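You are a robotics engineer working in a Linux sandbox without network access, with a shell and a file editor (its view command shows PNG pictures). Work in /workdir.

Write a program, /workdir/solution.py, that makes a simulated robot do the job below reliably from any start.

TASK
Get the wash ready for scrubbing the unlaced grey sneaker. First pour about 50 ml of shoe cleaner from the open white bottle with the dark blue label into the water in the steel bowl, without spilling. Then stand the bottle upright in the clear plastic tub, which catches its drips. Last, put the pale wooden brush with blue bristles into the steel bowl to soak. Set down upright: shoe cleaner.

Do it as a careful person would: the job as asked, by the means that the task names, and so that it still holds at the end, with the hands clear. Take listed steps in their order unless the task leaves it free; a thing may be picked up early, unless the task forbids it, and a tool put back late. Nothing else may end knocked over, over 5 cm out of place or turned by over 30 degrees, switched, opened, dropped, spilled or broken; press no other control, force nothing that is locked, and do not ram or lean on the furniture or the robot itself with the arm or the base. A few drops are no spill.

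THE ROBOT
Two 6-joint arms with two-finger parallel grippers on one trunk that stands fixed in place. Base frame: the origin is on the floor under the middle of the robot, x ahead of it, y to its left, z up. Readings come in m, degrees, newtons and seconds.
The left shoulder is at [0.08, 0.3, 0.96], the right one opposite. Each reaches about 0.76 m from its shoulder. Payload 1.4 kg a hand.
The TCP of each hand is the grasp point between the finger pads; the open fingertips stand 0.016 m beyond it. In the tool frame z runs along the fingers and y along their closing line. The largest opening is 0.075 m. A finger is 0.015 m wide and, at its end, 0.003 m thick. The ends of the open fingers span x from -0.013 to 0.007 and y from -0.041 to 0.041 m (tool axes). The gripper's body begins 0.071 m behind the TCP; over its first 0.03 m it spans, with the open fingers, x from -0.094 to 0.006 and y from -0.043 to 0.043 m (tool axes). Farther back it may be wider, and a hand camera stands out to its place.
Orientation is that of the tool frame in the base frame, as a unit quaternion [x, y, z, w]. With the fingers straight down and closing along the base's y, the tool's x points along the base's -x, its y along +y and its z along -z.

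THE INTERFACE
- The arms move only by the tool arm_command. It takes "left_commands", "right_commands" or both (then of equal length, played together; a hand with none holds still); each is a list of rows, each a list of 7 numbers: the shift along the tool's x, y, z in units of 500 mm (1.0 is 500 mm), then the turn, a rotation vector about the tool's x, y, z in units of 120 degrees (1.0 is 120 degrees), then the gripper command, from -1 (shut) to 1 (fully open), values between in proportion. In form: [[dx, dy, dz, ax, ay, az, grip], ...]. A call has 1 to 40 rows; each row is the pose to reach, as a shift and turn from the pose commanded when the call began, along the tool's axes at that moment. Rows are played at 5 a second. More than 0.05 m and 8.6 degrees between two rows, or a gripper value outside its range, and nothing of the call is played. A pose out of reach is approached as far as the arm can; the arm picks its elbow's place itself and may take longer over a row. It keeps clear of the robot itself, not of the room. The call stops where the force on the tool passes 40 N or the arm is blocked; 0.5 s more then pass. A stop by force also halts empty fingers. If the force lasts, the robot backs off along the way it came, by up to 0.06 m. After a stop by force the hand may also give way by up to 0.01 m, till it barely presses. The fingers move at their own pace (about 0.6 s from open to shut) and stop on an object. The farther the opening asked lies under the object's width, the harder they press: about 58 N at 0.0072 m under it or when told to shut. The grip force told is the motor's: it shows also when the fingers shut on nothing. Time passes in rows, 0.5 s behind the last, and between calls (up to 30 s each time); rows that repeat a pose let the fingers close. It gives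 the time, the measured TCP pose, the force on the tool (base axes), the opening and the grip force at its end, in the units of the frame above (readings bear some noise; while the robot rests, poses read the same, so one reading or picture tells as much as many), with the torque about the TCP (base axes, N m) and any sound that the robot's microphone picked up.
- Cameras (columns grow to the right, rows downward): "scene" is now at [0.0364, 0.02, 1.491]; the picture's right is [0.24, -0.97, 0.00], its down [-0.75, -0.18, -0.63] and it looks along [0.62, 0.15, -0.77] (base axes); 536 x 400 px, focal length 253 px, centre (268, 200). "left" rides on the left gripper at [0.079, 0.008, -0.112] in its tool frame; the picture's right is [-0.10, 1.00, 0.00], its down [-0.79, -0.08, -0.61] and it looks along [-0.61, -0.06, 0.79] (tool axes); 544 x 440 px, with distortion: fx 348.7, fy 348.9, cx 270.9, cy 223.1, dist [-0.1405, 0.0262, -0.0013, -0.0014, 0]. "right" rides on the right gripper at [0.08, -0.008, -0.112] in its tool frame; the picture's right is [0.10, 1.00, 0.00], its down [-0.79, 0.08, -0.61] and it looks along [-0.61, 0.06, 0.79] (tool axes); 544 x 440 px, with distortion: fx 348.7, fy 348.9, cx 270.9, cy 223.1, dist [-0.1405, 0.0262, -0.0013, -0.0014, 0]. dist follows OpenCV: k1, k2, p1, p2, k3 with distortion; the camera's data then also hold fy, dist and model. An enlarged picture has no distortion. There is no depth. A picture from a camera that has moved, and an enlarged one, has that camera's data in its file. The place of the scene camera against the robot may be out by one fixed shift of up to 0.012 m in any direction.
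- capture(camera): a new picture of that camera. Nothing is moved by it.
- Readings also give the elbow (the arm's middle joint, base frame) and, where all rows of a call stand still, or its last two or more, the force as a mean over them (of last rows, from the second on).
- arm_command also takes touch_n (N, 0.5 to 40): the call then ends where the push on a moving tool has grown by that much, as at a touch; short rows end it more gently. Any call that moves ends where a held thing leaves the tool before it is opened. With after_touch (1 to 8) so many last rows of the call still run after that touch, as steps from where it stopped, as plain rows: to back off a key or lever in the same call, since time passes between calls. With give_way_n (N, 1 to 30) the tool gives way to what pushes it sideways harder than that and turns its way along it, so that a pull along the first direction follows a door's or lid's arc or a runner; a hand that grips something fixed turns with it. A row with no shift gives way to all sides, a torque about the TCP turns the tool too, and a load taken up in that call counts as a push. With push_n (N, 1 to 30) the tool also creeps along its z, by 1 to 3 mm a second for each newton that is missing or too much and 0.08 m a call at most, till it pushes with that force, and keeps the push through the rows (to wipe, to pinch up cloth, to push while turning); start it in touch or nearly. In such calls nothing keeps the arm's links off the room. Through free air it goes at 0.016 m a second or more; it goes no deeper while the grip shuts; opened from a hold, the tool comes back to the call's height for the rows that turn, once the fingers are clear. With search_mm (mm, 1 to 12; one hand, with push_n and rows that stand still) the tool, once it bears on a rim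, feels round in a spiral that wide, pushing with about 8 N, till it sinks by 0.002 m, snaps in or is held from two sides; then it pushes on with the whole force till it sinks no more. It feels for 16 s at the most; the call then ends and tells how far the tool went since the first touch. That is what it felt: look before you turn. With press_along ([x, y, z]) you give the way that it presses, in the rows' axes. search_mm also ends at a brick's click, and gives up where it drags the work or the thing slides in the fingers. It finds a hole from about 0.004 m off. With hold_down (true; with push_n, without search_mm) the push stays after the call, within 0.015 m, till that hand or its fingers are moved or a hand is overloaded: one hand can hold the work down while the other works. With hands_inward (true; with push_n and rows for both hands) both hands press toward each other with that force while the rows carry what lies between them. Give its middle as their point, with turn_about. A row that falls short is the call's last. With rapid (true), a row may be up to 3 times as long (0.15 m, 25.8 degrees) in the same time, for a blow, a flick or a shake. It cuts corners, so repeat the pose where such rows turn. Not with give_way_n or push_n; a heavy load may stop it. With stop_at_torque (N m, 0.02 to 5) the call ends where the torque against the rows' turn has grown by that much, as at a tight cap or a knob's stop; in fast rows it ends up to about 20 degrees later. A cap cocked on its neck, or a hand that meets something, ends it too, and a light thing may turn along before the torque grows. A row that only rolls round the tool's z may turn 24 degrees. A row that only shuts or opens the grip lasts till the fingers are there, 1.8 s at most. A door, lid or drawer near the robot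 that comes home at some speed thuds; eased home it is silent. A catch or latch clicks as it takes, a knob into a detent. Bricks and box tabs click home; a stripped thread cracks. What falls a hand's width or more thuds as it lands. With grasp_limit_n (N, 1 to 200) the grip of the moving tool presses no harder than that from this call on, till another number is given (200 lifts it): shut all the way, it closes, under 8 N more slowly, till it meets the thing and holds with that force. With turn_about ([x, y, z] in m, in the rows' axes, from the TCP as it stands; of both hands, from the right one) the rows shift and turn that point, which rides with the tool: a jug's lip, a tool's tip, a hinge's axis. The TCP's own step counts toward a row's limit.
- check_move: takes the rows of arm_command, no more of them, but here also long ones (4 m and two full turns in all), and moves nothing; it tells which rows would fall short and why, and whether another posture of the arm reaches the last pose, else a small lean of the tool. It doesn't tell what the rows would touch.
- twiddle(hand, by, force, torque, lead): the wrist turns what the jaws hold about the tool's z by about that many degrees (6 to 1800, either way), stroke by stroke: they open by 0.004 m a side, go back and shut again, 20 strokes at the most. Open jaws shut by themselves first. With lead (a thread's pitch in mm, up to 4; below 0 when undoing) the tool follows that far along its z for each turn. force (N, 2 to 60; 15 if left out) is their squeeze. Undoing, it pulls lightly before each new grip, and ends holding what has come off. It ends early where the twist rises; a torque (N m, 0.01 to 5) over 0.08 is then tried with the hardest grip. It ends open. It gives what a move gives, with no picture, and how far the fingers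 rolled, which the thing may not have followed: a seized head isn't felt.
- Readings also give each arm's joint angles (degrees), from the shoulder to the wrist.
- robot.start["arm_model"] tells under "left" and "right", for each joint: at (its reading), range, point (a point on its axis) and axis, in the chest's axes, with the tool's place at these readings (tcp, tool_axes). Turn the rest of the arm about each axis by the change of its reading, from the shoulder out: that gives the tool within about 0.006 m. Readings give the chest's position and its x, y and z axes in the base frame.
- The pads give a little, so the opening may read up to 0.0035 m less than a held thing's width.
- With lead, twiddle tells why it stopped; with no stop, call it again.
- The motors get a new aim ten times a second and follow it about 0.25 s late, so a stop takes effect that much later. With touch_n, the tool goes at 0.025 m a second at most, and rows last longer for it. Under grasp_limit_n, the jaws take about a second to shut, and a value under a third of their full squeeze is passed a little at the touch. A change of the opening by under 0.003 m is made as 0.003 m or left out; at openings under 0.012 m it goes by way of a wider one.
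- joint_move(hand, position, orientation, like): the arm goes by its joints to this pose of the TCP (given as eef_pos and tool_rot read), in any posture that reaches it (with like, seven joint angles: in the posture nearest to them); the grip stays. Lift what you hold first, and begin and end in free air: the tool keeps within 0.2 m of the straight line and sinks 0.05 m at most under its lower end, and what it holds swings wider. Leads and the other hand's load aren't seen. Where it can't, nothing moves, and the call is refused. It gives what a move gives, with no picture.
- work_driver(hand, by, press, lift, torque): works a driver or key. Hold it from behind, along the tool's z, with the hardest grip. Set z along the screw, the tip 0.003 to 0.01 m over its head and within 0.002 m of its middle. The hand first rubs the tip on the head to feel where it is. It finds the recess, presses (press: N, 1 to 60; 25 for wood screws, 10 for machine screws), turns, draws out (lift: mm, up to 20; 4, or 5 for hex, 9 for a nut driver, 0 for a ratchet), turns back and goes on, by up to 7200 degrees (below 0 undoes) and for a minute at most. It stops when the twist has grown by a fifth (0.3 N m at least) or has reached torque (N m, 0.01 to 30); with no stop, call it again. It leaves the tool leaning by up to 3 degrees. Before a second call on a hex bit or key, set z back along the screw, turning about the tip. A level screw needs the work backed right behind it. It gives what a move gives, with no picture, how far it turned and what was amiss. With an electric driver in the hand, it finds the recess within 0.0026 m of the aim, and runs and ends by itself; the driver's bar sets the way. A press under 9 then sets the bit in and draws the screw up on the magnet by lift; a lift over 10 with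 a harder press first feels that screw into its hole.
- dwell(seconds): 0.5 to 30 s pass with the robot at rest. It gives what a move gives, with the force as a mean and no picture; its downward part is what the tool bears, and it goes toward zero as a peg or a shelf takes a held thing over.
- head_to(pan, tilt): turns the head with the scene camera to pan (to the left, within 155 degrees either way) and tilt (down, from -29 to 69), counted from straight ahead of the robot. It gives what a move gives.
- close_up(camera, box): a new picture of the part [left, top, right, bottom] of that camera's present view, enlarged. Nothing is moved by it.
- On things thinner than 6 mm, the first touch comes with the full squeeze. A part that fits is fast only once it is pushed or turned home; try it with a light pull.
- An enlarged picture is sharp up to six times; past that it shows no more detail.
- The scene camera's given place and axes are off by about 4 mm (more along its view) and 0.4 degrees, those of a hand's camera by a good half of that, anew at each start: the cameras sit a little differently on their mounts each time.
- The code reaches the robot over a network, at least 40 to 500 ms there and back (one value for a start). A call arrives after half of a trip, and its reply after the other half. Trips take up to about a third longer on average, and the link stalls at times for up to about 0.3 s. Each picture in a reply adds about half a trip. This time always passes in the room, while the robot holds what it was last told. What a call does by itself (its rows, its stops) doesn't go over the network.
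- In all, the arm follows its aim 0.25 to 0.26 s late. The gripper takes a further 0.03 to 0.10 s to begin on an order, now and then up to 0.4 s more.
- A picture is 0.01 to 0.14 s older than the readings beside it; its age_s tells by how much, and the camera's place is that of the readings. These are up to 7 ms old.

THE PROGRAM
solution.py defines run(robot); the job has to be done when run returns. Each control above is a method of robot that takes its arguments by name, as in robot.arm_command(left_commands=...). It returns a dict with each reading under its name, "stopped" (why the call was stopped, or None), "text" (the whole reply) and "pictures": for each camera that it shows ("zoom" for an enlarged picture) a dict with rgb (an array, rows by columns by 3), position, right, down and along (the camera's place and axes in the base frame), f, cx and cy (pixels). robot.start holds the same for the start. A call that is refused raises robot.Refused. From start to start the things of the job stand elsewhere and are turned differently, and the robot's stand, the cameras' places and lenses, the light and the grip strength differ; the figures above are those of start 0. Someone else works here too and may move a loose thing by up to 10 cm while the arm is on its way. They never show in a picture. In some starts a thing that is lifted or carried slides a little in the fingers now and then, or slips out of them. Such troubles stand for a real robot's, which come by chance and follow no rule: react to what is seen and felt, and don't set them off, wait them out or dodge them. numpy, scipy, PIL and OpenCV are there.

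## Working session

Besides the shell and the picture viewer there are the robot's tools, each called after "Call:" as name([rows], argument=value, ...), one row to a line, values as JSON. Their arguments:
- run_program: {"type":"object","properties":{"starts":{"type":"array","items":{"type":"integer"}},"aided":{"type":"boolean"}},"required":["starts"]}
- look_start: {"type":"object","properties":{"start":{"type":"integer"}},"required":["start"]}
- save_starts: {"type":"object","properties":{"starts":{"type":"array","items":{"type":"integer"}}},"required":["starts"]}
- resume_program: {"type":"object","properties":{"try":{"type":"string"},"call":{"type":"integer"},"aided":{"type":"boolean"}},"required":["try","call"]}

Start 0 reads:
time: 0.0
left_eef_pos: [0.3972, 0.299, 0.8864]
left_tool_rot: [0.003, 1.0, -0.003, 0.001]
left_force: [-0.5, 0.4, 0.0]
left_wrist_torque: [0.03, 0.03, -0.04]
left_width: 0.0749
left_gripper_force: 0.1
left_joint angles: [0.0, 26.6, 0.0, 93.1, 60.2, 89.7, -0.2]
left_elbow: [0.1981, 0.3001, 1.1959]
right_eef_pos: [0.3947, -0.3009, 0.8849]
right_tool_rot: [-0.003, 1.0, -0.004, -0.005]
right_force: [-0.1, 0.0, 0.2]
right_wrist_torque: [0.0, 0.04, 0.0]
right_width: 0.0749
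right_gripper_force: 0.1
right_joint angles: [0.1, 26.8, 0.0, 93.2, 60.5, 90.4, -0.3]
right_elbow: [0.1991, -0.2999, 1.1959]
chest position: [0.0, -0.0002, 0.96]
chest axes: [[1.0, 0.0, 0.0], [0.0, 1.0, 0.0], [0.0, 0.0, 1.0]]
head pan, tilt: [13.7, 50.6]
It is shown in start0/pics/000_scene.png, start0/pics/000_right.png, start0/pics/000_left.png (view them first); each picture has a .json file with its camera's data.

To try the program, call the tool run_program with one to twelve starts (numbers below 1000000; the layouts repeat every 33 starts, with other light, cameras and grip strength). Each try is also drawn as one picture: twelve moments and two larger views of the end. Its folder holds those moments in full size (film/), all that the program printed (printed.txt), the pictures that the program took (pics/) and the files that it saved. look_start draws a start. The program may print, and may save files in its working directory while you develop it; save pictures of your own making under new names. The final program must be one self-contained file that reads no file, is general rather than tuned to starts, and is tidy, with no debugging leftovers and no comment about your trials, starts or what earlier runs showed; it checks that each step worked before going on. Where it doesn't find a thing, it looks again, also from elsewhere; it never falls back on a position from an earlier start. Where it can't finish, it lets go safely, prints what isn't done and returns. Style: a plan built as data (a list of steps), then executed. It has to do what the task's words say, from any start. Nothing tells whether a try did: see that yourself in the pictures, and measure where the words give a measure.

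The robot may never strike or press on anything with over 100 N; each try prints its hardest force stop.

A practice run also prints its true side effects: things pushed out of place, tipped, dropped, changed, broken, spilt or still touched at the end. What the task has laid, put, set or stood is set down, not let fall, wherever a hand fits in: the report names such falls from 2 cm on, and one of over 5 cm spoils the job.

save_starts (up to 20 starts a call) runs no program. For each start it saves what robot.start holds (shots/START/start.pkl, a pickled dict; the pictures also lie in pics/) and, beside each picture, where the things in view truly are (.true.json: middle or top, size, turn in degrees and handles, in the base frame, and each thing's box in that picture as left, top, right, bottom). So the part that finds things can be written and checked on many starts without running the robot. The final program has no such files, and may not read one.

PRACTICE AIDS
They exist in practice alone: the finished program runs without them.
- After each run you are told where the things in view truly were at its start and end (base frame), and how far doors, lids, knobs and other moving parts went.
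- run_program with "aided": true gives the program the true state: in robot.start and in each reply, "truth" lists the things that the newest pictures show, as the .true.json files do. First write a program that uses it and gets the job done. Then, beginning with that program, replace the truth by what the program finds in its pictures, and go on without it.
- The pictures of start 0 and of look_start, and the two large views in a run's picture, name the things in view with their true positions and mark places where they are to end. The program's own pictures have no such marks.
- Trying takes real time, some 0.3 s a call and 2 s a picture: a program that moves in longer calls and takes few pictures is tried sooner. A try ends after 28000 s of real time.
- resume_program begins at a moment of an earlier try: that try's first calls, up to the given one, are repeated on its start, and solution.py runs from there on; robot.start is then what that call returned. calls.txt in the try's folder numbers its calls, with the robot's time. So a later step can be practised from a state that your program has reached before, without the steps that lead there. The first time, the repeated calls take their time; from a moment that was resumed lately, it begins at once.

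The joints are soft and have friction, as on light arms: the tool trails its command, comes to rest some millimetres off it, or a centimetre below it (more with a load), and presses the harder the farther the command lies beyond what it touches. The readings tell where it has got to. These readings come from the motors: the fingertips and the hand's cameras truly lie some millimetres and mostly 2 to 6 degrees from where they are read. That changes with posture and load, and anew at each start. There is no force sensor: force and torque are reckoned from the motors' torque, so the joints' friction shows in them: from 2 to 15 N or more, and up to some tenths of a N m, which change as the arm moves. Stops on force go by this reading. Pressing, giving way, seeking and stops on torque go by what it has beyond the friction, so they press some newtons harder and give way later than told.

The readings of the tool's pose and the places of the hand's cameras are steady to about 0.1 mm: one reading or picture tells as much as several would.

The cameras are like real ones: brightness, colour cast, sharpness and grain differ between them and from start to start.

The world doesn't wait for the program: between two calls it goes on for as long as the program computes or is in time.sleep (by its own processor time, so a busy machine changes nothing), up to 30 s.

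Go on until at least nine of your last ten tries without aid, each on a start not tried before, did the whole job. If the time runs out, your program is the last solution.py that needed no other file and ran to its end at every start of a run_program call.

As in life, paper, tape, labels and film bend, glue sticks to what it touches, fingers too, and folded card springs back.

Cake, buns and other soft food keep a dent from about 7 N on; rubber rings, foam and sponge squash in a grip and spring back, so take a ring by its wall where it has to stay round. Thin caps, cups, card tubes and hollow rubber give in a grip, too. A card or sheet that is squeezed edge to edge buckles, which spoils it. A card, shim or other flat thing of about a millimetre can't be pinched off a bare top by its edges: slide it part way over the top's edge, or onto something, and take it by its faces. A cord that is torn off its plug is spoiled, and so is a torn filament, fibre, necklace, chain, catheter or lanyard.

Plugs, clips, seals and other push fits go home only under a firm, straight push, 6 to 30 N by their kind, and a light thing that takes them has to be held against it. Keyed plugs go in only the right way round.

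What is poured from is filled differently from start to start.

```bash
cd /workdir; ls -laR . | head -50; cat start0/pics/*.json; nproc; free -g; python3 -c "import cv2, scipy, numpy; print(cv2.__version__, scipy.__version__, numpy.__version__)"; pip list 2>/dev/null
```

```text
.:
total 16
drwxr-xr-x  4 agent agent 4096 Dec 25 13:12 .
drwxr-xr-x 22 root  root  4096 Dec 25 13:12 ..
drwxr-xr-x  2 agent agent 4096 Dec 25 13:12 pics
drwxr-xr-x  3 agent agent 4096 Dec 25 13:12 start0

./pics:
total 8
drwxr-xr-x 2 agent agent 4096 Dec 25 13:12 .
drwxr-xr-x 4 agent agent 4096 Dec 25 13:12 ..

./start0:
total 12
drwxr-xr-x 3 agent agent 4096 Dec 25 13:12 .
drwxr-xr-x 4 agent agent 4096 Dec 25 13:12 ..
drwxr-xr-x 2 agent agent 4096 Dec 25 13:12 pics

./start0/pics:
total 884
drwxr-xr-x 2 agent agent   4096 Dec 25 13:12 .
drwxr-xr-x 3 agent agent   4096 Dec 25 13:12 ..
-rw-r--r-- 1 agent agent    277 Jan  1  1970 000_left.json
-rw-r--r-- 1 agent agent 280809 Jan  1  1970 000_left.png
-rw-r--r-- 1 agent agent    279 Jan  1  1970 000_right.json
-rw-r--r-- 1 agent agent 280904 Jan  1  1970 000_right.png
-rw-r--r-- 1 agent agent    195 Jan  1  1970 000_scene.json
-rw-r--r-- 1 agent agent 318605 Jan  1  1970 000_scene.png
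{"position": [0.3175, 0.3087, 0.9986], "right": [0.1022, 0.9948, -0.0031], "down": [0.785, -0.0788, 0.6145], "along": [0.611, -0.0651, -0.789], "f": 348.7, "cx": 270.9, "cy": 223.1, "fy": 348.9, "dist": [-0.1405, 0.0262, -0.0013, -0.0014, 0], "model": "radial", "age_s": 0.099}{"position": [0.317, -0.3074, 0.9988], "right": [-0.1043, 0.9946, -0.0046], "down": [0.7921, 0.0859, 0.6043], "along": [0.6014, 0.0594, -0.7967], "f": 348.7, "cx": 270.9, "cy": 223.1, "fy": 348.9, "dist": [-0.1405, 0.0262, -0.0013, -0.0014, 0], "model": "radial", "age_s": 0.095}{"position": [0.0364, 0.02, 1.491], "right": [0.2362, -0.9717, 0.0], "down": [-0.7513, -0.1826, -0.6342], "along": [0.6163, 0.1498, -0.7731], "f": 253.2, "cx": 268.0, "cy": 200.0, "age_s": 0.113}2
               total        used        free      shared  buff/cache   available
Mem:               3           0           3           0           0           3
Swap:              0           0           0
4.12.0 1.16.1 2.3.5
```

View /workdir/start0/pics/000_scene.png

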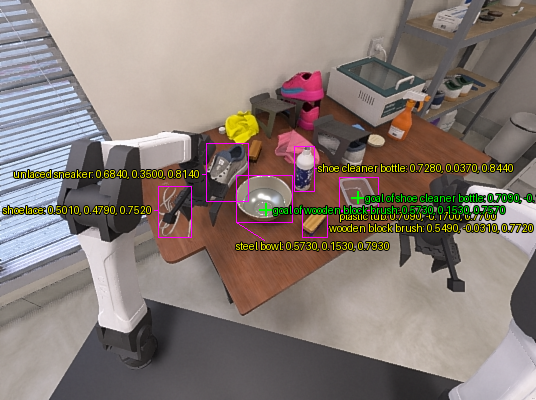

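View /workdir/start0/pics/000_right.png

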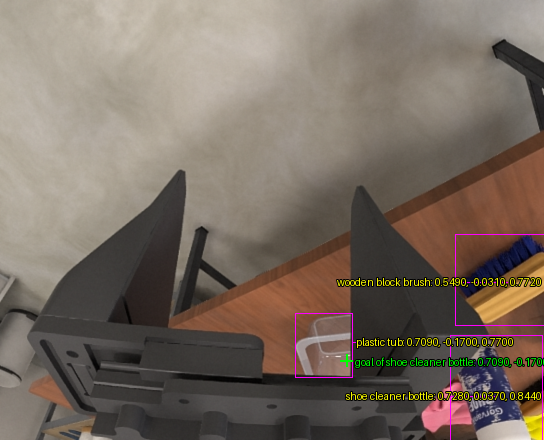

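View /workdir/start0/pics/000_left.png

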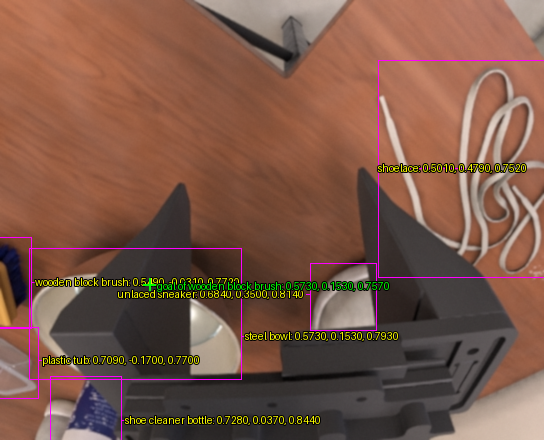

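Call:
save_starts(starts=[0,1,2,3,4,5,6,7,8,9,10,11,12,13,14,15,16,17,18,19])

```text
shots/0: start.pkl, pics/000_scene.true.json, pics/000_right.true.json, pics/000_left.true.json
shots/1: start.pkl, pics/000_scene.true.json, pics/000_right.true.json, pics/000_left.true.json
shots/2: start.pkl, pics/000_scene.true.json, pics/000_right.true.json, pics/000_left.true.json
shots/3: start.pkl, pics/000_scene.true.json, pics/000_right.true.json, pics/000_left.true.json
shots/4: start.pkl, pics/000_scene.true.json, pics/000_right.true.json, pics/000_left.true.json
shots/5: start.pkl, pics/000_scene.true.json, pics/000_right.true.json, pics/000_left.true.json
shots/6: start.pkl, pics/000_scene.true.json, pics/000_right.true.json, pics/000_left.true.json
shots/7: start.pkl, pics/000_scene.true.json, pics/000_right.true.json, pics/000_left.true.json
shots/8: start.pkl, pics/000_scene.true.json, pics/000_right.true.json, pics/000_left.true.json
shots/9: start.pkl, pics/000_scene.true.json, pics/000_right.true.json, pics/000_left.true.json
shots/10: start.pkl, pics/000_scene.true.json, pics/000_right.true.json, pics/000_left.true.json
shots/11: start.pkl, pics/000_scene.true.json, pics/000_right.true.json, pics/000_left.true.json
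shots/12: start.pkl, pics/000_scene.true.json, pics/000_right.true.json, pics/000_left.true.json
shots/13: start.pkl, pics/000_scene.true.json, pics/000_right.true.json, pics/000_left.true.json
shots/14: start.pkl, pics/000_scene.true.json, pics/000_right.true.json, pics/000_left.true.json
shots/15: start.pkl, pics/000_scene.true.json, pics/000_right.true.json, pics/000_left.true.json
shots/16: start.pkl, pics/000_scene.true.json, pics/000_right.true.json, pics/000_left.true.json
shots/17: start.pkl, pics/000_scene.true.json, pics/000_right.true.json, pics/000_left.true.json
shots/18: start.pkl, pics/000_scene.true.json, pics/000_right.true.json, pics/000_left.true.json
shots/19: start.pkl, pics/000_scene.true.json, pics/000_right.true.json, pics/000_left.true.json
```

Call:
save_starts(starts=[20,21,22,23,24,25,26,27,28,29,30,31,32,33,34,35,36,37,38,39])

```text
shots/20: start.pkl, pics/000_scene.true.json, pics/000_right.true.json, pics/000_left.true.json
shots/21: start.pkl, pics/000_scene.true.json, pics/000_right.true.json, pics/000_left.true.json
shots/22: start.pkl, pics/000_scene.true.json, pics/000_right.true.json, pics/000_left.true.json
shots/23: start.pkl, pics/000_scene.true.json, pics/000_right.true.json, pics/000_left.true.json
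shots/24: start.pkl, pics/000_scene.true.json, pics/000_right.true.json, pics/000_left.true.json
shots/25: start.pkl, pics/000_scene.true.json, pics/000_right.true.json, pics/000_left.true.json
shots/26: start.pkl, pics/000_scene.true.json, pics/000_right.true.json, pics/000_left.true.json
shots/27: start.pkl, pics/000_scene.true.json, pics/000_right.true.json, pics/000_left.true.json
shots/28: start.pkl, pics/000_scene.true.json, pics/000_right.true.json, pics/000_left.true.json
shots/29: start.pkl, pics/000_scene.true.json, pics/000_right.true.json, pics/000_left.true.json
shots/30: start.pkl, pics/000_scene.true.json, pics/000_right.true.json, pics/000_left.true.json
shots/31: start.pkl, pics/000_scene.true.json, pics/000_right.true.json, pics/000_left.true.json
shots/32: start.pkl, pics/000_scene.true.json, pics/000_right.true.json, pics/000_left.true.json
shots/33: start.pkl, pics/000_scene.true.json, pics/000_right.true.json, pics/000_left.true.json
shots/34: start.pkl, pics/000_scene.true.json, pics/000_right.true.json, pics/000_left.true.json
shots/35: start.pkl, pics/000_scene.true.json, pics/000_right.true.json, pics/000_left.true.json
shots/36: start.pkl, pics/000_scene.true.json, pics/000_right.true.json, pics/000_left.true.json
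shots/37: start.pkl, pics/000_scene.true.json, pics/000_right.true.json, pics/000_left.true.json
shots/38: start.pkl, pics/000_scene.true.json, pics/000_right.true.json, pics/000_left.true.json
shots/39: start.pkl, pics/000_scene.true.json, pics/000_right.true.json, pics/000_left.true.json
```

```bash
cd /workdir; ls shots/0 shots/0/pics; cat shots/0/pics/000_scene.true.json; python3 -c "
import pickle, pprint
s=pickle.load(open('shots/0/start.pkl','rb'))
for k,v in s.items():
    if k=='pictures':
        for c,p in v.items(): print(c,{a:(b if a!='rgb' else b.shape) for a,b in p.items()})
    else: print(k, ':', v)
"
```

```text
shots/0:
pics
start.pkl

shots/0/pics:
000_left.json
000_left.png
000_left.true.json
000_right.json
000_right.png
000_right.true.json
000_scene.json
000_scene.png
000_scene.true.json
{"time_s": 0.0, "things": [{"name": "shoe cleaner bottle", "centre": [0.728, 0.037, 0.844], "size": [0.062, 0.062, 0.188], "yaw": -22.0, "tilt": 0, "foot_top_z": [0.75, 0.938], "box": [294, 146, 314, 191]}, {"name": "steel bowl", "centre": [0.573, 0.153, 0.793], "size": [0.184, 0.181, 0.087], "yaw": 46.0, "tilt": 0, "foot_top_z": [0.75, 0.837], "box": [236, 175, 292, 222]}, {"name": "plastic tub", "centre": [0.709, -0.17, 0.77], "size": [0.141, 0.111, 0.041], "yaw": 20.0, "tilt": 0, "foot_top_z": [0.75, 0.791], "box": [339, 177, 378, 210]}, {"name": "wooden block brush", "centre": [0.549, -0.031, 0.772], "size": [0.098, 0.041, 0.044], "yaw": 154.0, "tilt": 0, "foot_top_z": [0.75, 0.794], "box": [302, 208, 327, 237]}, {"name": "shoelace", "centre": [0.501, 0.479, 0.752], "corners": [[0.593, 0.549, 0.752], [0.39, 0.463, 0.752], [0.403, 0.375, 0.752], [0.59, 0.467, 0.752]], "top_z": 0.756, "box": [158, 186, 191, 237]}, {"name": "unlaced sneaker", "centre": [0.684, 0.35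, 0.814], "size": [0.267, 0.107, 0.128], "yaw": 157.0, "tilt": 0, "foot_top_z": [0.75, 0.878], "box": [206, 143, 248, 201]}]}stopped : None
text : time: 0.0
left_eef_pos: [0.3972, 0.299, 0.8864]
left_tool_rot: [0.003, 1.0, -0.003, 0.001]
left_force: [-0.5, 0.4, 0.0]
left_wrist_torque: [0.03, 0.03, -0.04]
left_width: 0.0749
left_gripper_force: 0.1
left_joint angles: [0.0, 26.6, 0.0, 93.1, 60.2, 89.7, -0.2]
left_elbow: [0.1981, 0.3001, 1.1959]
right_eef_pos: [0.3947, -0.3009, 0.8849]
right_tool_rot: [-0.003, 1.0, -0.004, -0.005]
right_force: [-0.1, 0.0, 0.2]
right_wrist_torque: [0.0, 0.04, 0.0]
right_width: 0.0749
right_gripper_force: 0.1
right_joint angles: [0.1, 26.8, 0.0, 93.2, 60.5, 90.4, -0.3]
right_elbow: [0.1991, -0.2999, 1.1959]
chest position: [0.0, -0.0002, 0.96]
chest axes: [[1.0, 0.0, 0.0], [0.0, 1.0, 0.0], [0.0, 0.0, 1.0]]
head pan, tilt: [13.7, 50.6]
time : 0.0
left_eef_pos : [0.3972, 0.299, 0.8864]
left_tool_rot : [0.003, 1.0, -0.003, 0.001]
left_force : [-0.5, 0.4, 0.0]
left_wrist_torque : [0.03, 0.03, -0.04]
left_width : 0.0749
left_gripper_force : 0.1
left_joint angles : [0.0, 26.6, 0.0, 93.1, 60.2, 89.7, -0.2]
left_elbow : [0.1981, 0.3001, 1.1959]
right_eef_pos : [0.3947, -0.3009, 0.8849]
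right_tool_rot : [-0.003, 1.0, -0.004, -0.005]
right_force : [-0.1, 0.0, 0.2]
right_wrist_torque : [0.0, 0.04, 0.0]
right_width : 0.0749
right_gripper_force : 0.1
right_joint angles : [0.1, 26.8, 0.0, 93.2, 60.5, 90.4, -0.3]
right_elbow : [0.1991, -0.2999, 1.1959]
chest position : [0.0, -0.0002, 0.96]
chest axes : [[1.0, 0.0, 0.0], [0.0, 1.0, 0.0], [0.0, 0.0, 1.0]]
head pan, tilt : [13.7, 50.6]
scene {'position': array([0.0364, 0.02  , 1.491 ]), 'right': array([ 0.2362, -0.9717,  0.    ]), 'down': array([-0.7513, -0.1826, -0.6342]), 'along': array([ 0.6163,  0.1498, -0.7731]), 'f': 253.2, 'cx': 268.0, 'cy': 200.0, 'age_s': 0.113, 'rgb': (400, 536, 3)}
right {'position': array([ 0.317 , -0.3074,  0.9988]), 'right': array([-0.1043,  0.9946, -0.0046]), 'down': array([0.7921, 0.0859, 0.6043]), 'along': array([ 0.6014,  0.0594, -0.7967]), 'f': 348.7, 'cx': 270.9, 'cy': 223.1, 'fy': 348.9, 'dist': array([-0.1405,  0.0262, -0.0013, -0.0014,  0.    ]), 'model': 'radial', 'age_s': 0.095, 'rgb': (440, 544, 3)}
left {'position': array([0.3175, 0.3087, 0.9986]), 'right': array([ 0.1022,  0.9948, -0.0031]), 'down': array([ 0.785 , -0.0788,  0.6145]), 'along': array([ 0.611 , -0.0651, -0.789 ]), 'f': 348.7, 'cx': 270.9, 'cy': 223.1, 'fy': 348.9, 'dist': array([-0.1405,  0.0262, -0.0013, -0.0014,  0.    ]), 'model': 'radial', 'age_s': 0.099, 'rgb': (440, 544, 3)}
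arm_model : {'left': {'at': [0.02, 26.62, 0.0, 93.08, 60.22, 89.69, -0.23], 'range': [[-148.0, 173.0], [-88.0, 118.0], [0.0, 0.0], [2.0, 175.0], [-88.0, 88.0], [2.0, 178.0], [-118.0, 118.0]], 'point': [[0.06, 0.3, -0.0409], [0.08, 0.3, 0.0], [0.08, 0.3, 0.0], [0.1983, 0.2999, 0.236], [0.4408, 0.2998, 0.1668], [0.4804, 0.2998, 0.0928], [0.441, 0.2996, 0.0575]], 'axis': [[0.0, 0.0, -1.0], [0.0004, 1.0, 0.0], [0.0, 0.0, 0.0], [0.0004, 1.0, 0.0], [0.0004, 1.0, 0.0], [1.0, -0.0004, 0.0016], [-0.0016, 0.0054, 1.0]], 'slides': [False, False, False, False, False, False, False], 'tcp': [0.3972, 0.2991, -0.0736], 'tool_axes': [[-1.0, 0.0045, -0.0016], [0.0045, 1.0, -0.0054], [0.0016, -0.0054, -1.0]]}, 'right': {'at': [0.13, 26.82, 0.0, 93.22, 60.54, 90.43, -0.3], 'range': [[-148.0, 173.0], [-88.0, 118.0], [0.0, 0.0], [2.0, 175.0], [-88.0, 88.0], [2.0, 178.0], [-118.0, 118.0]], 'point': [[0.06, -0.3, -0.0409], [0.08, -0.2999, 0.0], [0.08, -0.2999, 0.0], [0.1991, -0.2997, 0.2356], [0.4412, -0.2991, 0.1649], [0.48, -0.2991, 0.0905], [0.4401, -0.2994, 0.0556]], 'axis': [[0.0, 0.0, 1.0], [-0.0022, 1.0, 0.0], [0.0, 0.0, 0.0], [-0.0022, 1.0, 0.0], [-0.0022, 1.0, 0.0], [-0.9999, -0.0022, 0.0102], [-0.0102, -0.0075, -0.9999]], 'slides': [False, False, False, False, False, False, False], 'tcp': [0.3948, -0.3007, -0.075], 'tool_axes': [[-0.9999, -0.0074, 0.0103], [-0.0075, 0.9999, -0.0074], [-0.0102, -0.0075, -0.9999]]}}
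```

```bash
cd /workdir; python3 -c "
import pickle, json, numpy as np
for i in range(40):
    s=pickle.load(open(f'shots/{i}/start.pkl','rb'))
    t=json.load(open(f'shots/{i}/pics/000_scene.true.json'))
    d={x['name']:x for x in t['things']}
    o=f'{i:2d} ch{s[\"chest position\"][2]:.2f} hd{s[\"head pan, tilt\"]} '
    for n in ['shoe cleaner bottle','steel bowl','plastic tub','wooden block brush','unlaced sneaker']:
        x=d.get(n)
        o+= f'| {n[:6]} {x[\"centre\"][:2]} {x[\"yaw\"]:.0f} ' if x else f'| {n} none'
    print(o)
for i in range(40):
    t=json.load(open(f'shots/{i}/pics/000_scene.true.json'))
    d={x['name']:x for x in t['things']}
    print(i,[ (d[n]['size'],d[n]['foot_top_z'],d[n]['tilt']) for n in ['shoe cleaner bottle','steel bowl','plastic tub','wooden block brush'] if n in d], [n for n in d if n not in ['shoe cleaner bottle','steel bowl','plastic tub','wooden block brush','unlaced sneaker','shoelace']])
"
python3 -c "
from PIL import Image
for k in range(4):
    W=Image.new('RGB',(536*3,400*3))
    for j in range(9):
        i=k*9+j
        W.paste(Image.open(f'shots/{i}/pics/000_scene.png'),((j%3)*536,(j//3)*400))
    W.save(f'pics/m{k}.png')
"
```

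```text
 0 ch0.96 hd[13.7, 50.6] | shoe c [0.728, 0.037] -22 | steel  [0.573, 0.153] 46 | plasti [0.709, -0.17] 20 | wooden [0.549, -0.031] 154 | unlace [0.684, 0.35] 157 
 1 ch0.96 hd[19.9, 45.2] | shoe c [0.795, 0.111] 151 | steel  [0.574, 0.187] -125 | plasti [0.723, -0.182] -118 | wooden [0.514, 0.037] 138 | unlace [0.754, 0.35] 157 
 2 ch0.96 hd[12.0, 45.1] | shoe c [0.665, 0.08] 119 | steel  [0.515, 0.2] -120 | plasti [0.658, -0.215] 67 | wooden [0.461, -0.027] 81 | unlace [0.684, 0.35] 157 
 3 ch0.96 hd[-7.7, 60.6] | shoe c [0.699, -0.02] 107 | steel  [0.48, 0.169] -146 | plasti [0.619, -0.264] -8 | wooden [0.363, -0.023] -155 | unlace [0.648, 0.314] 157 
 4 ch0.96 hd[3.7, 57.9] | shoe c [0.765, 0.048] -128 | steel  [0.566, 0.136] 132 | plasti [0.688, -0.163] 160 | wooden [0.443, -0.043] 113 | unlace [0.719, 0.314] 157 
 5 ch0.96 hd[11.1, 50.1] | shoe c [0.684, 0.082] 125 | steel  [0.515, 0.197] -145 | plasti [0.606, -0.148] 56 | wooden [0.412, -0.018] 172 | unlace [0.684, 0.35] 157 
 6 ch0.96 hd[-2.2, 54.9] | shoe c [0.708, 0.076] -142 | steel  [0.54, 0.222] -95 | plasti [0.714, -0.201] -117 | wooden [0.563, -0.086] 87 | unlace [0.719, 0.385] 157 
 7 ch0.96 hd[3.2, 51.1] | shoe c [0.787, -0.093] 0 | steel  [0.564, 0.09] 50 | plasti [0.651, -0.185] 92 | wooden [0.44, -0.034] 86 | unlace [0.684, 0.279] 157 
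 8 ch0.96 hd[3.1, 52.3] | shoe c [0.738, -0.019] 5 | steel  [0.521, 0.185] -126 | plasti [0.642, -0.133] 171 | wooden [0.424, 0.054] -74 | unlace [0.684, 0.35] 157 
 9 ch0.96 hd[7.2, 57.8] | shoe c [0.677, 0.133] -168 | steel  [0.453, 0.244] 48 | plasti [0.643, -0.133] 170 | wooden [0.533, 0.007] -150 | unlace [0.648, 0.385] 157 
10 ch0.96 hd[10.5, 55.1] | shoe c [0.651, 0.052] 40 | steel  [0.508, 0.19] 22 | plasti [0.675, -0.097] 31 | wooden [0.439, 0.004] 166 | unlace [0.684, 0.35] 157 
11 ch0.96 hd[3.9, 49.5] | shoe c [0.7, 0.001] -19 | steel  [0.47, 0.164] 138 | plasti [0.686, -0.187] -127 | wooden [0.456, -0.054] 122 | unlace [0.648, 0.314] 157 
12 ch0.96 hd[-4.0, 55.8] | shoe c [0.805, -0.109] 140 | steel  [0.524, 0.115] 62 | plasti [0.73, -0.22] -49 | wooden [0.471, -0.144] 31 | unlace [0.684, 0.279] 157 
13 ch0.96 hd[23.4, 52.5] | shoe c [0.734, 0.181] -177 | steel  [0.476, 0.221] -52 | plasti [0.678, 0.008] -80 | wooden [0.497, -0.118] -58 | unlace [0.648, 0.385] 157 
14 ch0.96 hd[7.2, 55.3] | shoe c [0.75, 0.127] -145 | steel  [0.535, 0.208] -43 | plasti [0.67, -0.069] -119 | wooden [0.447, -0.001] -14 | unlace [0.684, 0.35] 157 
15 ch0.96 hd[7.7, 52.3] | shoe c [0.717, 0.105] -113 | steel  [0.533, 0.184] 146 | plasti [0.688, -0.054] 124 | wooden [0.489, -0.028] -49 | unlace [0.684, 0.35] 157 
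16 ch0.96 hd[-8.5, 63.6] | shoe c [0.65, 0.097] 126 | steel  [0.474, 0.148] -45 | plasti [0.524, -0.153] -118 | wooden [0.346, -0.004] 179 | unlace [0.613, 0.35] 157 
17 ch0.96 hd[9.5, 51.2] | shoe c [0.678, 0.122] -81 | steel  [0.499, 0.201] 63 | plasti [0.662, -0.25] 154 | wooden [0.424, -0.035] -75 | unlace [0.684, 0.35] 157 
18 ch0.96 hd[18.9, 55.2] | shoe c [0.645, 0.105] -5 | steel  [0.509, 0.184] -45 | plasti [0.694, -0.134] 153 | wooden [0.587, 0.033] -30 | unlace [0.648, 0.385] 157 
19 ch0.96 hd[-5.8, 56.5] | shoe c [0.674, 0.04] 100 | steel  [0.544, 0.148] -45 | plasti [0.636, -0.214] 107 | wooden [0.45, 0.0] 30 | unlace [0.684, 0.35] 157 
20 ch0.96 hd[0.2, 61.7] | shoe c [0.675, -0.013] 22 | steel  [0.498, 0.117] -145 | plasti [0.708, -0.241] -131 | wooden [0.544, -0.1] 2 | unlace [0.684, 0.279] 157 
21 ch0.96 hd[11.1, 60.5] | shoe c [0.689, -0.022] -32 | steel  [0.445, 0.206] -130 | plasti [0.6, -0.148] -64 | wooden [0.354, -0.025] 21 | unlace [0.613, 0.35] 157 
22 ch0.96 hd[5.5, 63.0] | shoe c [0.627, 0.049] 26 | steel  [0.488, 0.136] -50 | plasti [0.716, -0.061] 44 | wooden [0.441, -0.104] -57 | unlace [0.613, 0.35] 157 
23 ch0.96 hd[6.8, 51.1] | shoe c [0.705, -0.006] -13 | steel  [0.474, 0.237] -52 | plasti [0.581, -0.111] -110 | wooden [0.407, 0.0] -130 | unlace [0.648, 0.385] 157 
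24 ch0.96 hd[23.8, 52.4] | shoe c [0.7, 0.144] 74 | steel  [0.494, 0.215] 123 | plasti [0.598, -0.054] 38 | wooden [0.402, -0.019] 161 | unlace [0.648, 0.385] 157 
25 ch0.96 hd[1.6, 47.3] | shoe c [0.748, 0.03] -132 | steel  [0.522, 0.181] 129 | plasti [0.61, -0.151] 43 | wooden [0.465, -0.023] 99 | unlace [0.684, 0.35] 157 
26 ch0.96 hd[-6.1, 55.7] | shoe c [0.752, 0.037] -160 | steel  [0.578, 0.21] -48 | plasti [0.767, -0.234] 47 | wooden [0.577, -0.01] 58 | unlace [0.754, 0.35] 157 
27 ch0.96 hd[3.4, 60.3] | shoe c [0.755, -0.03] -162 | steel  [0.487, 0.227] 46 | plasti [0.629, -0.15] -147 | wooden [0.576, 0.019] 123 | unlace [0.684, 0.35] 157 
28 ch0.96 hd[18.6, 53.0] | shoe c [0.747, 0.064] -153 | steel  [0.539, 0.113] -129 | plasti [0.711, -0.104] -32 | wooden [0.434, -0.038] 176 | unlace [0.684, 0.279] 157 
29 ch0.96 hd[8.6, 57.3] | shoe c [0.684, 0.138] -115 | steel  [0.503, 0.2] -123 | plasti [0.635, -0.191] 91 | wooden [0.412, 0.025] -13 | unlace [0.648, 0.385] 157 
30 ch0.96 hd[8.2, 55.0] | shoe c [0.771, -0.065] -20 | steel  [0.503, 0.132] -154 | plasti [0.707, -0.322] -3 | wooden [0.566, -0.101] -143 | unlace [0.684, 0.279] 157 
31 ch0.96 hd[12.5, 52.5] | shoe c [0.772, 0.024] 132 | steel  [0.58, 0.113] -45 | plasti [0.746, -0.221] 172 | wooden [0.587, -0.139] 105 | unlace [0.719, 0.314] 157 
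32 ch0.96 hd[8.0, 59.6] | shoe c [0.621, 0.089] -162 | steel  [0.489, 0.218] 49 | plasti [0.738, -0.203] 27 | wooden [0.486, -0.096] 3 | unlace [0.684, 0.35] 157 
33 ch0.96 hd[11.7, 47.7] | shoe c [0.728, 0.037] -22 | steel  [0.573, 0.153] 46 | plasti [0.709, -0.17] 20 | wooden [0.549, -0.031] 154 | unlace [0.684, 0.35] 157 
34 ch0.96 hd[3.5, 44.6] | shoe c [0.795, 0.111] 151 | steel  [0.574, 0.187] -125 | plasti [0.723, -0.182] -118 | wooden [0.514, 0.037] 138 | unlace [0.754, 0.35] 157 
35 ch0.96 hd[-1.5, 59.6] | shoe c [0.665, 0.08] 119 | steel  [0.515, 0.2] -120 | plasti [0.658, -0.215] 67 | wooden [0.461, -0.027] 81 | unlace [0.684, 0.35] 157 
36 ch0.96 hd[-11.8, 48.5] | shoe c [0.699, -0.02] 107 | steel  [0.48, 0.169] -146 | plasti [0.619, -0.264] -8 | wooden [0.363, -0.023] -155 | unlace [0.648, 0.314] 157 
37 ch0.96 hd[13.1, 57.1] | shoe c [0.765, 0.048] -128 | steel  [0.566, 0.136] 132 | plasti [0.688, -0.163] 160 | wooden [0.443, -0.043] 113 | unlace [0.719, 0.314] 157 
38 ch0.96 hd[6.6, 46.0] | shoe c [0.684, 0.082] 125 | steel  [0.515, 0.197] -145 | plasti [0.606, -0.148] 56 | wooden [0.412, -0.018] 172 | unlace [0.684, 0.35] 157 
39 ch0.96 hd[18.4, 60.3] | shoe c [0.708, 0.076] -142 | steel  [0.54, 0.222] -95 | plasti [0.714, -0.201] -117 | wooden [0.563, -0.086] 87 | unlace [0.719, 0.385] 157 
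0 [([0.062, 0.062, 0.188], [0.75, 0.938], 0), ([0.184, 0.181, 0.087], [0.75, 0.837], 0), ([0.141, 0.111, 0.041], [0.75, 0.791], 0), ([0.098, 0.041, 0.044], [0.75, 0.794], 0)] []
1 [([0.062, 0.062, 0.188], [0.75, 0.938], 0), ([0.184, 0.181, 0.087], [0.75, 0.837], 0), ([0.141, 0.111, 0.041], [0.75, 0.791], 0), ([0.098, 0.041, 0.044], [0.75, 0.794], 0)] []
2 [([0.062, 0.062, 0.188], [0.75, 0.938], 0), ([0.184, 0.181, 0.087], [0.75, 0.837], 0), ([0.141, 0.111, 0.041], [0.75, 0.791], 0), ([0.098, 0.041, 0.044], [0.75, 0.794], 0)] []
3 [([0.062, 0.062, 0.188], [0.75, 0.938], 0), ([0.184, 0.181, 0.087], [0.75, 0.837], 0), ([0.141, 0.111, 0.041], [0.75, 0.791], 0), ([0.098, 0.041, 0.044], [0.75, 0.794], 0)] []
4 [([0.062, 0.062, 0.188], [0.75, 0.938], 0), ([0.184, 0.181, 0.087], [0.75, 0.837], 0), ([0.141, 0.111, 0.041], [0.75, 0.791], 0), ([0.098, 0.041, 0.044], [0.75, 0.794], 0)] []
5 [([0.062, 0.062, 0.188], [0.75, 0.938], 0), ([0.184, 0.181, 0.087], [0.75, 0.837], 0), ([0.141, 0.111, 0.041], [0.75, 0.791], 0), ([0.098, 0.041, 0.044], [0.75, 0.794], 0)] []
6 [([0.062, 0.062, 0.188], [0.75, 0.938], 0), ([0.184, 0.181, 0.087], [0.75, 0.837], 0), ([0.141, 0.111, 0.041], [0.75, 0.791], 0), ([0.098, 0.041, 0.044], [0.75, 0.794], 0)] []
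7 [([0.062, 0.062, 0.188], [0.75, 0.938], 0), ([0.184, 0.181, 0.087], [0.75, 0.837], 0), ([0.141, 0.111, 0.041], [0.75, 0.791], 0), ([0.098, 0.041, 0.044], [0.75, 0.794], 0)] []
8 [([0.062, 0.062, 0.188], [0.75, 0.938], 0), ([0.184, 0.181, 0.087], [0.75, 0.837], 0), ([0.141, 0.111, 0.041], [0.75, 0.791], 0), ([0.098, 0.041, 0.044], [0.75, 0.794], 0)] []
9 [([0.062, 0.062, 0.188], [0.75, 0.938], 0), ([0.184, 0.181, 0.087], [0.75, 0.837], 0), ([0.141, 0.111, 0.041], [0.75, 0.791], 0), ([0.098, 0.041, 0.044], [0.75, 0.794], 0)] ['horsehair brush']
10 [([0.062, 0.062, 0.188], [0.75, 0.938], 0), ([0.184, 0.181, 0.087], [0.75, 0.837], 0), ([0.141, 0.111, 0.041], [0.75, 0.791], 0), ([0.098, 0.041, 0.044], [0.75, 0.794], 0)] []
11 [([0.062, 0.062, 0.188], [0.75, 0.938], 0), ([0.184, 0.181, 0.087], [0.75, 0.837], 0), ([0.141, 0.111, 0.041], [0.75, 0.791], 0), ([0.098, 0.041, 0.044], [0.75, 0.794], 0)] []
12 [([0.062, 0.062, 0.188], [0.75, 0.938], 0), ([0.184, 0.181, 0.087], [0.75, 0.837], 0), ([0.141, 0.111, 0.041], [0.75, 0.791], 0), ([0.098, 0.041, 0.044], [0.75, 0.794], 0)] []
13 [([0.062, 0.062, 0.188], [0.75, 0.938], 0), ([0.184, 0.181, 0.087], [0.75, 0.837], 0), ([0.141, 0.111, 0.041], [0.75, 0.791], 0), ([0.098, 0.041, 0.044], [0.75, 0.794], 0)] ['horsehair brush']
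14 [([0.062, 0.062, 0.188], [0.75, 0.938], 0), ([0.184, 0.181, 0.087], [0.75, 0.837], 0), ([0.141, 0.111, 0.041], [0.75, 0.791], 0), ([0.098, 0.041, 0.044], [0.75, 0.794], 0)] []
15 [([0.062, 0.062, 0.188], [0.75, 0.938], 0), ([0.184, 0.181, 0.087], [0.75, 0.837], 0), ([0.141, 0.111, 0.041], [0.75, 0.791], 0), ([0.098, 0.041, 0.044], [0.75, 0.794], 0)] []
16 [([0.062, 0.062, 0.188], [0.75, 0.938], 0), ([0.184, 0.181, 0.087], [0.75, 0.837], 0), ([0.141, 0.111, 0.041], [0.75, 0.791], 0), ([0.098, 0.041, 0.044], [0.75, 0.794], 0)] ['horsehair brush']
17 [([0.062, 0.062, 0.188], [0.75, 0.938], 0), ([0.184, 0.181, 0.087], [0.75, 0.837], 0), ([0.141, 0.111, 0.041], [0.75, 0.791], 0), ([0.098, 0.041, 0.044], [0.75, 0.794], 0)] []
18 [([0.062, 0.062, 0.188], [0.75, 0.938], 0), ([0.184, 0.181, 0.087], [0.75, 0.837], 0), ([0.141, 0.111, 0.041], [0.75, 0.791], 0), ([0.098, 0.041, 0.044], [0.75, 0.794], 0)] ['horsehair brush']
19 [([0.062, 0.062, 0.188], [0.75, 0.938], 0), ([0.184, 0.181, 0.087], [0.75, 0.837], 0), ([0.141, 0.111, 0.041], [0.75, 0.791], 0), ([0.098, 0.041, 0.044], [0.75, 0.794], 0)] []
20 [([0.062, 0.062, 0.188], [0.75, 0.938], 0), ([0.184, 0.181, 0.087], [0.75, 0.837], 0), ([0.141, 0.111, 0.041], [0.75, 0.791], 0), ([0.098, 0.041, 0.044], [0.75, 0.794], 0)] []
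21 [([0.062, 0.062, 0.188], [0.75, 0.938], 0), ([0.184, 0.181, 0.087], [0.75, 0.837], 0), ([0.141, 0.111, 0.041], [0.75, 0.791], 0), ([0.098, 0.041, 0.044], [0.75, 0.794], 0)] ['horsehair brush']
22 [([0.062, 0.062, 0.188], [0.75, 0.938], 0), ([0.184, 0.181, 0.087], [0.75, 0.837], 0), ([0.141, 0.111, 0.041], [0.75, 0.791], 0), ([0.098, 0.041, 0.044], [0.75, 0.794], 0)] ['horsehair brush']
23 [([0.062, 0.062, 0.188], [0.75, 0.938], 0), ([0.184, 0.181, 0.087], [0.75, 0.837], 0), ([0.141, 0.111, 0.041], [0.75, 0.791], 0), ([0.098, 0.041, 0.044], [0.75, 0.794], 0)] ['horsehair brush']
24 [([0.062, 0.062, 0.188], [0.75, 0.938], 0), ([0.184, 0.181, 0.087], [0.75, 0.837], 0), ([0.141, 0.111, 0.041], [0.75, 0.791], 0), ([0.098, 0.041, 0.044], [0.75, 0.794], 0)] ['horsehair brush']
25 [([0.062, 0.062, 0.188], [0.75, 0.938], 0), ([0.184, 0.181, 0.087], [0.75, 0.837], 0), ([0.141, 0.111, 0.041], [0.75, 0.791], 0), ([0.098, 0.041, 0.044], [0.75, 0.794], 0)] []
26 [([0.062, 0.062, 0.188], [0.75, 0.938], 0), ([0.184, 0.181, 0.087], [0.75, 0.837], 0), ([0.141, 0.111, 0.041], [0.75, 0.791], 0), ([0.098, 0.041, 0.044], [0.75, 0.794], 0)] []
27 [([0.062, 0.062, 0.188], [0.75, 0.938], 0), ([0.184, 0.181, 0.087], [0.75, 0.837], 0), ([0.141, 0.111, 0.041], [0.75, 0.791], 0), ([0.098, 0.041, 0.044], [0.75, 0.794], 0)] []
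28 [([0.062, 0.062, 0.188], [0.75, 0.938], 0), ([0.184, 0.181, 0.087], [0.75, 0.837], 0), ([0.141, 0.111, 0.041], [0.75, 0.791], 0), ([0.098, 0.041, 0.044], [0.75, 0.794], 0)] []
29 [([0.062, 0.062, 0.188], [0.75, 0.938], 0), ([0.184, 0.181, 0.087], [0.75, 0.837], 0), ([0.141, 0.111, 0.041], [0.75, 0.791], 0), ([0.098, 0.041, 0.044], [0.75, 0.794], 0)] ['horsehair brush']
30 [([0.062, 0.062, 0.188], [0.75, 0.938], 0), ([0.184, 0.181, 0.087], [0.75, 0.837], 0), ([0.141, 0.111, 0.041], [0.75, 0.791], 0), ([0.098, 0.041, 0.044], [0.75, 0.794], 0)] []
31 [([0.062, 0.062, 0.188], [0.75, 0.938], 0), ([0.184, 0.181, 0.087], [0.75, 0.837], 0), ([0.141, 0.111, 0.041], [0.75, 0.791], 0), ([0.098, 0.041, 0.044], [0.75, 0.794], 0)] []
32 [([0.062, 0.062, 0.188], [0.75, 0.938], 0), ([0.184, 0.181, 0.087], [0.75, 0.837], 0), ([0.141, 0.111, 0.041], [0.75, 0.791], 0), ([0.098, 0.041, 0.044], [0.75, 0.794], 0)] []
33 [([0.062, 0.062, 0.188], [0.75, 0.938], 0), ([0.184, 0.181, 0.087], [0.75, 0.837], 0), ([0.141, 0.111, 0.041], [0.75, 0.791], 0), ([0.098, 0.041, 0.044], [0.75, 0.794], 0)] []
34 [([0.062, 0.062, 0.188], [0.75, 0.938], 0), ([0.184, 0.181, 0.087], [0.75, 0.837], 0), ([0.141, 0.111, 0.041], [0.75, 0.791], 0), ([0.098, 0.041, 0.044], [0.75, 0.794], 0)] []
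35 [([0.062, 0.062, 0.188], [0.75, 0.938], 0), ([0.184, 0.181, 0.087], [0.75, 0.837], 0), ([0.141, 0.111, 0.041], [0.75, 0.791], 0), ([0.098, 0.041, 0.044], [0.75, 0.794], 0)] []
36 [([0.062, 0.062, 0.188], [0.75, 0.938], 0), ([0.184, 0.181, 0.087], [0.75, 0.837], 0), ([0.141, 0.111, 0.041], [0.75, 0.791], 0), ([0.098, 0.041, 0.044], [0.75, 0.794], 0)] []
37 [([0.062, 0.062, 0.188], [0.75, 0.938], 0), ([0.184, 0.181, 0.087], [0.75, 0.837], 0), ([0.141, 0.111, 0.041], [0.75, 0.791], 0), ([0.098, 0.041, 0.044], [0.75, 0.794], 0)] []
38 [([0.062, 0.062, 0.188], [0.75, 0.938], 0), ([0.184, 0.181, 0.087], [0.75, 0.837], 0), ([0.141, 0.111, 0.041], [0.75, 0.791], 0), ([0.098, 0.041, 0.044], [0.75, 0.794], 0)] []
39 [([0.062, 0.062, 0.188], [0.75, 0.938], 0), ([0.184, 0.181, 0.087], [0.75, 0.837], 0), ([0.141, 0.111, 0.041], [0.75, 0.791], 0), ([0.098, 0.041, 0.044], [0.75, 0.794], 0)] []
```

View /workdir/pics/m0.png

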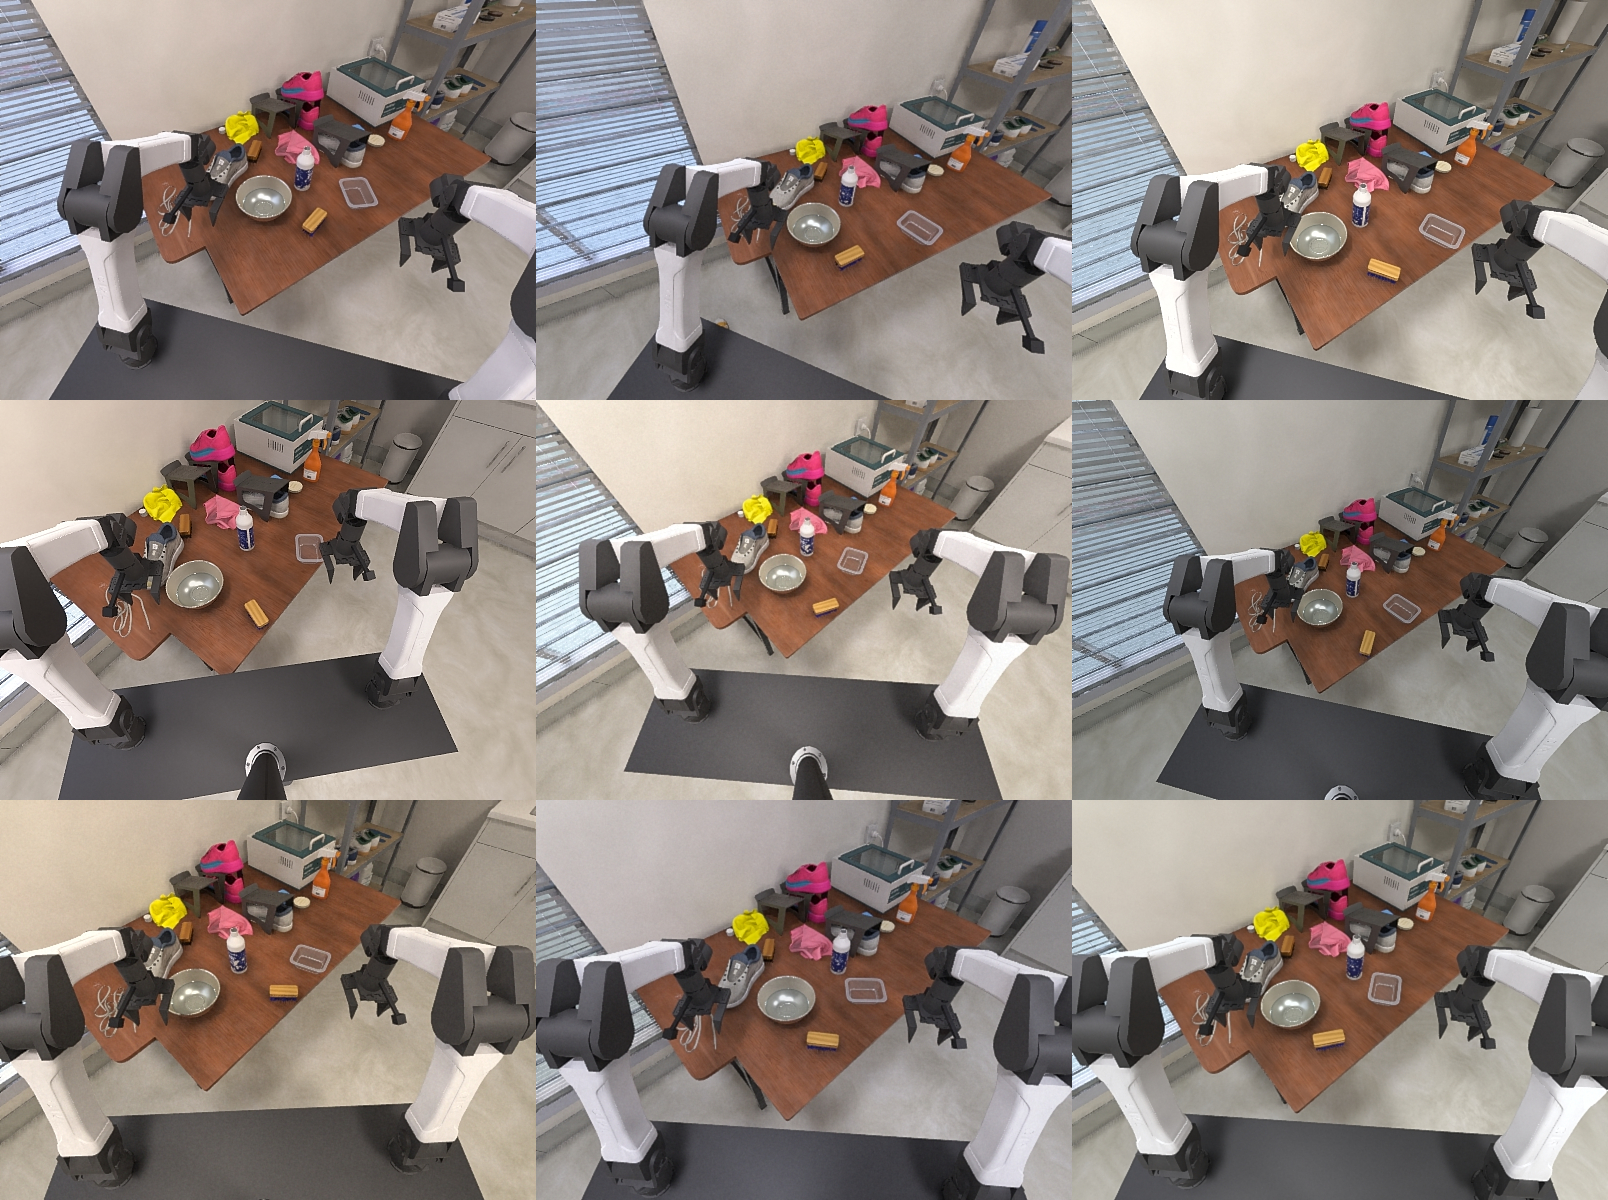

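```bash
cd /workdir; cat > solution.py <<'EOF'
import numpy as np, json
def run(robot):
    s=robot.start
    print(s.get('truth'))
    tr=s['truth']
    r=robot.capture(camera='scene')
    print(r['text'])
    print(r.get('truth'))
    for b in ([270,135,340,200],[225,165,305,230],[285,195,345,250],[325,165,392,220],[200,100,400,250]):
        r=robot.close_up(camera='scene',box=b)
        print(r['text']); print({k:(v if k!='rgb' else v.shape) for k,v in r['pictures']['zoom'].items()})
    r=robot.head_to(pan=0,tilt=48)
    print(r['text']); print(r['pictures'].keys())
    r=robot.dwell(seconds=1)
    print(r['text']); print(r['pictures'].keys())
    r=robot.arm_command(right_commands=[[0,0,-0.05,0,0,0,1],[0,0,-0.1,0,0,0,1]])
    print(r['text']); print(r['pictures'].keys())
    r=robot.check_move(right_commands=[[0,0,-0.05,0,0,0,1],[-0.6,0,-0.1,0,-0.7,0,1],[-1.6,0,-0.1,0,-0.7,0,1]])
    print(r)
    print([x for x in dir(robot) if not x.startswith('_')])
EOF
```

```text
(no output)
```

Call:
run_program(starts=[0], aided=true)

```text
start 0: the program ran to its end; ended at 6 s after 10 calls; force stops 0; side effects: none; picture: runs/003_start0/film.png
truly, at the start (base frame, m): shoe cleaner bottle middle [0.728, 0.037, 0.844], turned -22.0 degrees; steel bowl middle [0.573, 0.153, 0.793], turned 46.0 degrees; plastic tub middle [0.709, -0.17, 0.77], turned 20.0 degrees; wooden block brush middle [0.549, -0.031, 0.772], turned 154.0 degrees; shoelace middle [0.501, 0.479, 0.752]; unlaced sneaker middle [0.684, 0.35, 0.814], turned 157.0 degrees
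truly, at the end (base frame, m): shoe cleaner bottle middle [0.728, 0.037, 0.844], turned -22.0 degrees; steel bowl middle [0.573, 0.153, 0.793], turned 46.0 degrees; plastic tub middle [0.709, -0.17, 0.77], turned 20.0 degrees; wooden block brush middle [0.549, -0.031, 0.772], turned 154.0 degrees; shoelace middle [0.501, 0.479, 0.752]; unlaced sneaker middle [0.684, 0.35, 0.814], turned 157.0 degrees
 -0.004, -0.005]
right_force: [0.5, 0.4, 0.1]
right_mean force: [-0.16, 0.07, 0.05]
right_wrist_torque: [-0.03, -0.02, -0.03]
right_width: 0.0749
right_gripper_force: 0.0
right_joint angles: [0.1, 26.8, 0.0, 93.2, 60.5, 90.4, -0.3]
right_elbow: [0.1991, -0.2999, 1.1959]
chest position: [0.0, -0.0002, 0.96]
chest axes: [[1.0, 0.0, 0.0], [0.0, 1.0, 0.0], [0.0, 0.0, 1.0]]
head pan, tilt: [0.0, 48.0]
dict_keys([])
time: 5.9
left_eef_pos: [0.3972, 0.299, 0.8864]
left_tool_rot: [0.003, 1.0, -0.003, 0.001]
left_force: [0.6, 0.2, 0.0]
left_wrist_torque: [0.01, 0.0, -0.01]
left_width: 0.0749
left_gripper_force: 0.0
left_joint angles: [0.0, 26.6, 0.0, 93.1, 60.2, 89.7, -0.2]
left_elbow: [0.1981, 0.3001, 1.1959]
right_eef_pos: [0.393, -0.3, 0.93]
right_tool_rot: [-0.004, 1.0, -0.004, -0.012]
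right_force: [-0.6, -0.9, -3.1]
right_wrist_torque: [-0.01, -0.08, 0.03]
right_width: 0.0749
right_gripper_force: 0.1
right_joint angles: [0.2, 25.1, 0.0, 85.4, 70.8, 90.4, -0.3]
right_elbow: [0.1919, -0.299, 1.199]
right joints allow a turn about the tool's z of: [120.0, -120.0]
chest position: [0.0, -0.0002, 0.96]
chest axes: [[1.0, 0.0, 0.0], [0.0, 1.0, 0.0], [0.0, 0.0, 1.0]]
head pan, tilt: [0.0, 48.0]
dict_keys([])
{'stopped': None, 'text': 'right hand would fall short: row 3 (row 3: the arm is stretched; short by 0.374 m and 0.0 degrees; no clear posture reaches the last pose from here)', 'right hand would fall short': 'row 3 (row 3: the arm is stretched; short by 0.374 m and 0.0 degrees; no clear posture reaches the last pose from here)', 'truth': [{'name': 'shoe cleaner bottle', 'centre': [0.728, 0.037, 0.844], 'size': [0.062, 0.062, 0.188], 'yaw': -22.0, 'tilt': 0, 'foot_top_z': [0.75, 0.938]}, {'name': 'steel bowl', 'centre': [0.573, 0.153, 0.793], 'size': [0.184, 0.181, 0.087], 'yaw': 46.0, 'tilt': 0, 'foot_top_z': [0.75, 0.837]}, {'name': 'plastic tub', 'centre': [0.709, -0.17, 0.77], 'size': [0.141, 0.111, 0.041], 'yaw': 20.0, 'tilt': 0, 'foot_top_z': [0.75, 0.791]}, {'name': 'wooden block brush', 'centre': [0.549, -0.031, 0.772], 'size': [0.098, 0.041, 0.044], 'yaw': 154.0, 'tilt': 0, 'foot_top_z': [0.75, 0.794]}, {'name': 'shoelace', 'centre': [0.501, 0.479, 0.752], 'corners': [[0.593, 0.549, 0.752], [0.39, 0.463, 0.752], [0.403, 0.375, 0.752], [0.59, 0.467, 0.752]], 'top_z': 0.756}, {'name': 'unlaced sneaker', 'centre': [0.684, 0.35, 0.814], 'size': [0.267, 0.107, 0.128], 'yaw': 157.0, 'tilt': 0, 'foot_top_z': [0.75, 0.878]}], 'pictures': {}}
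['Refused', 'start']
```

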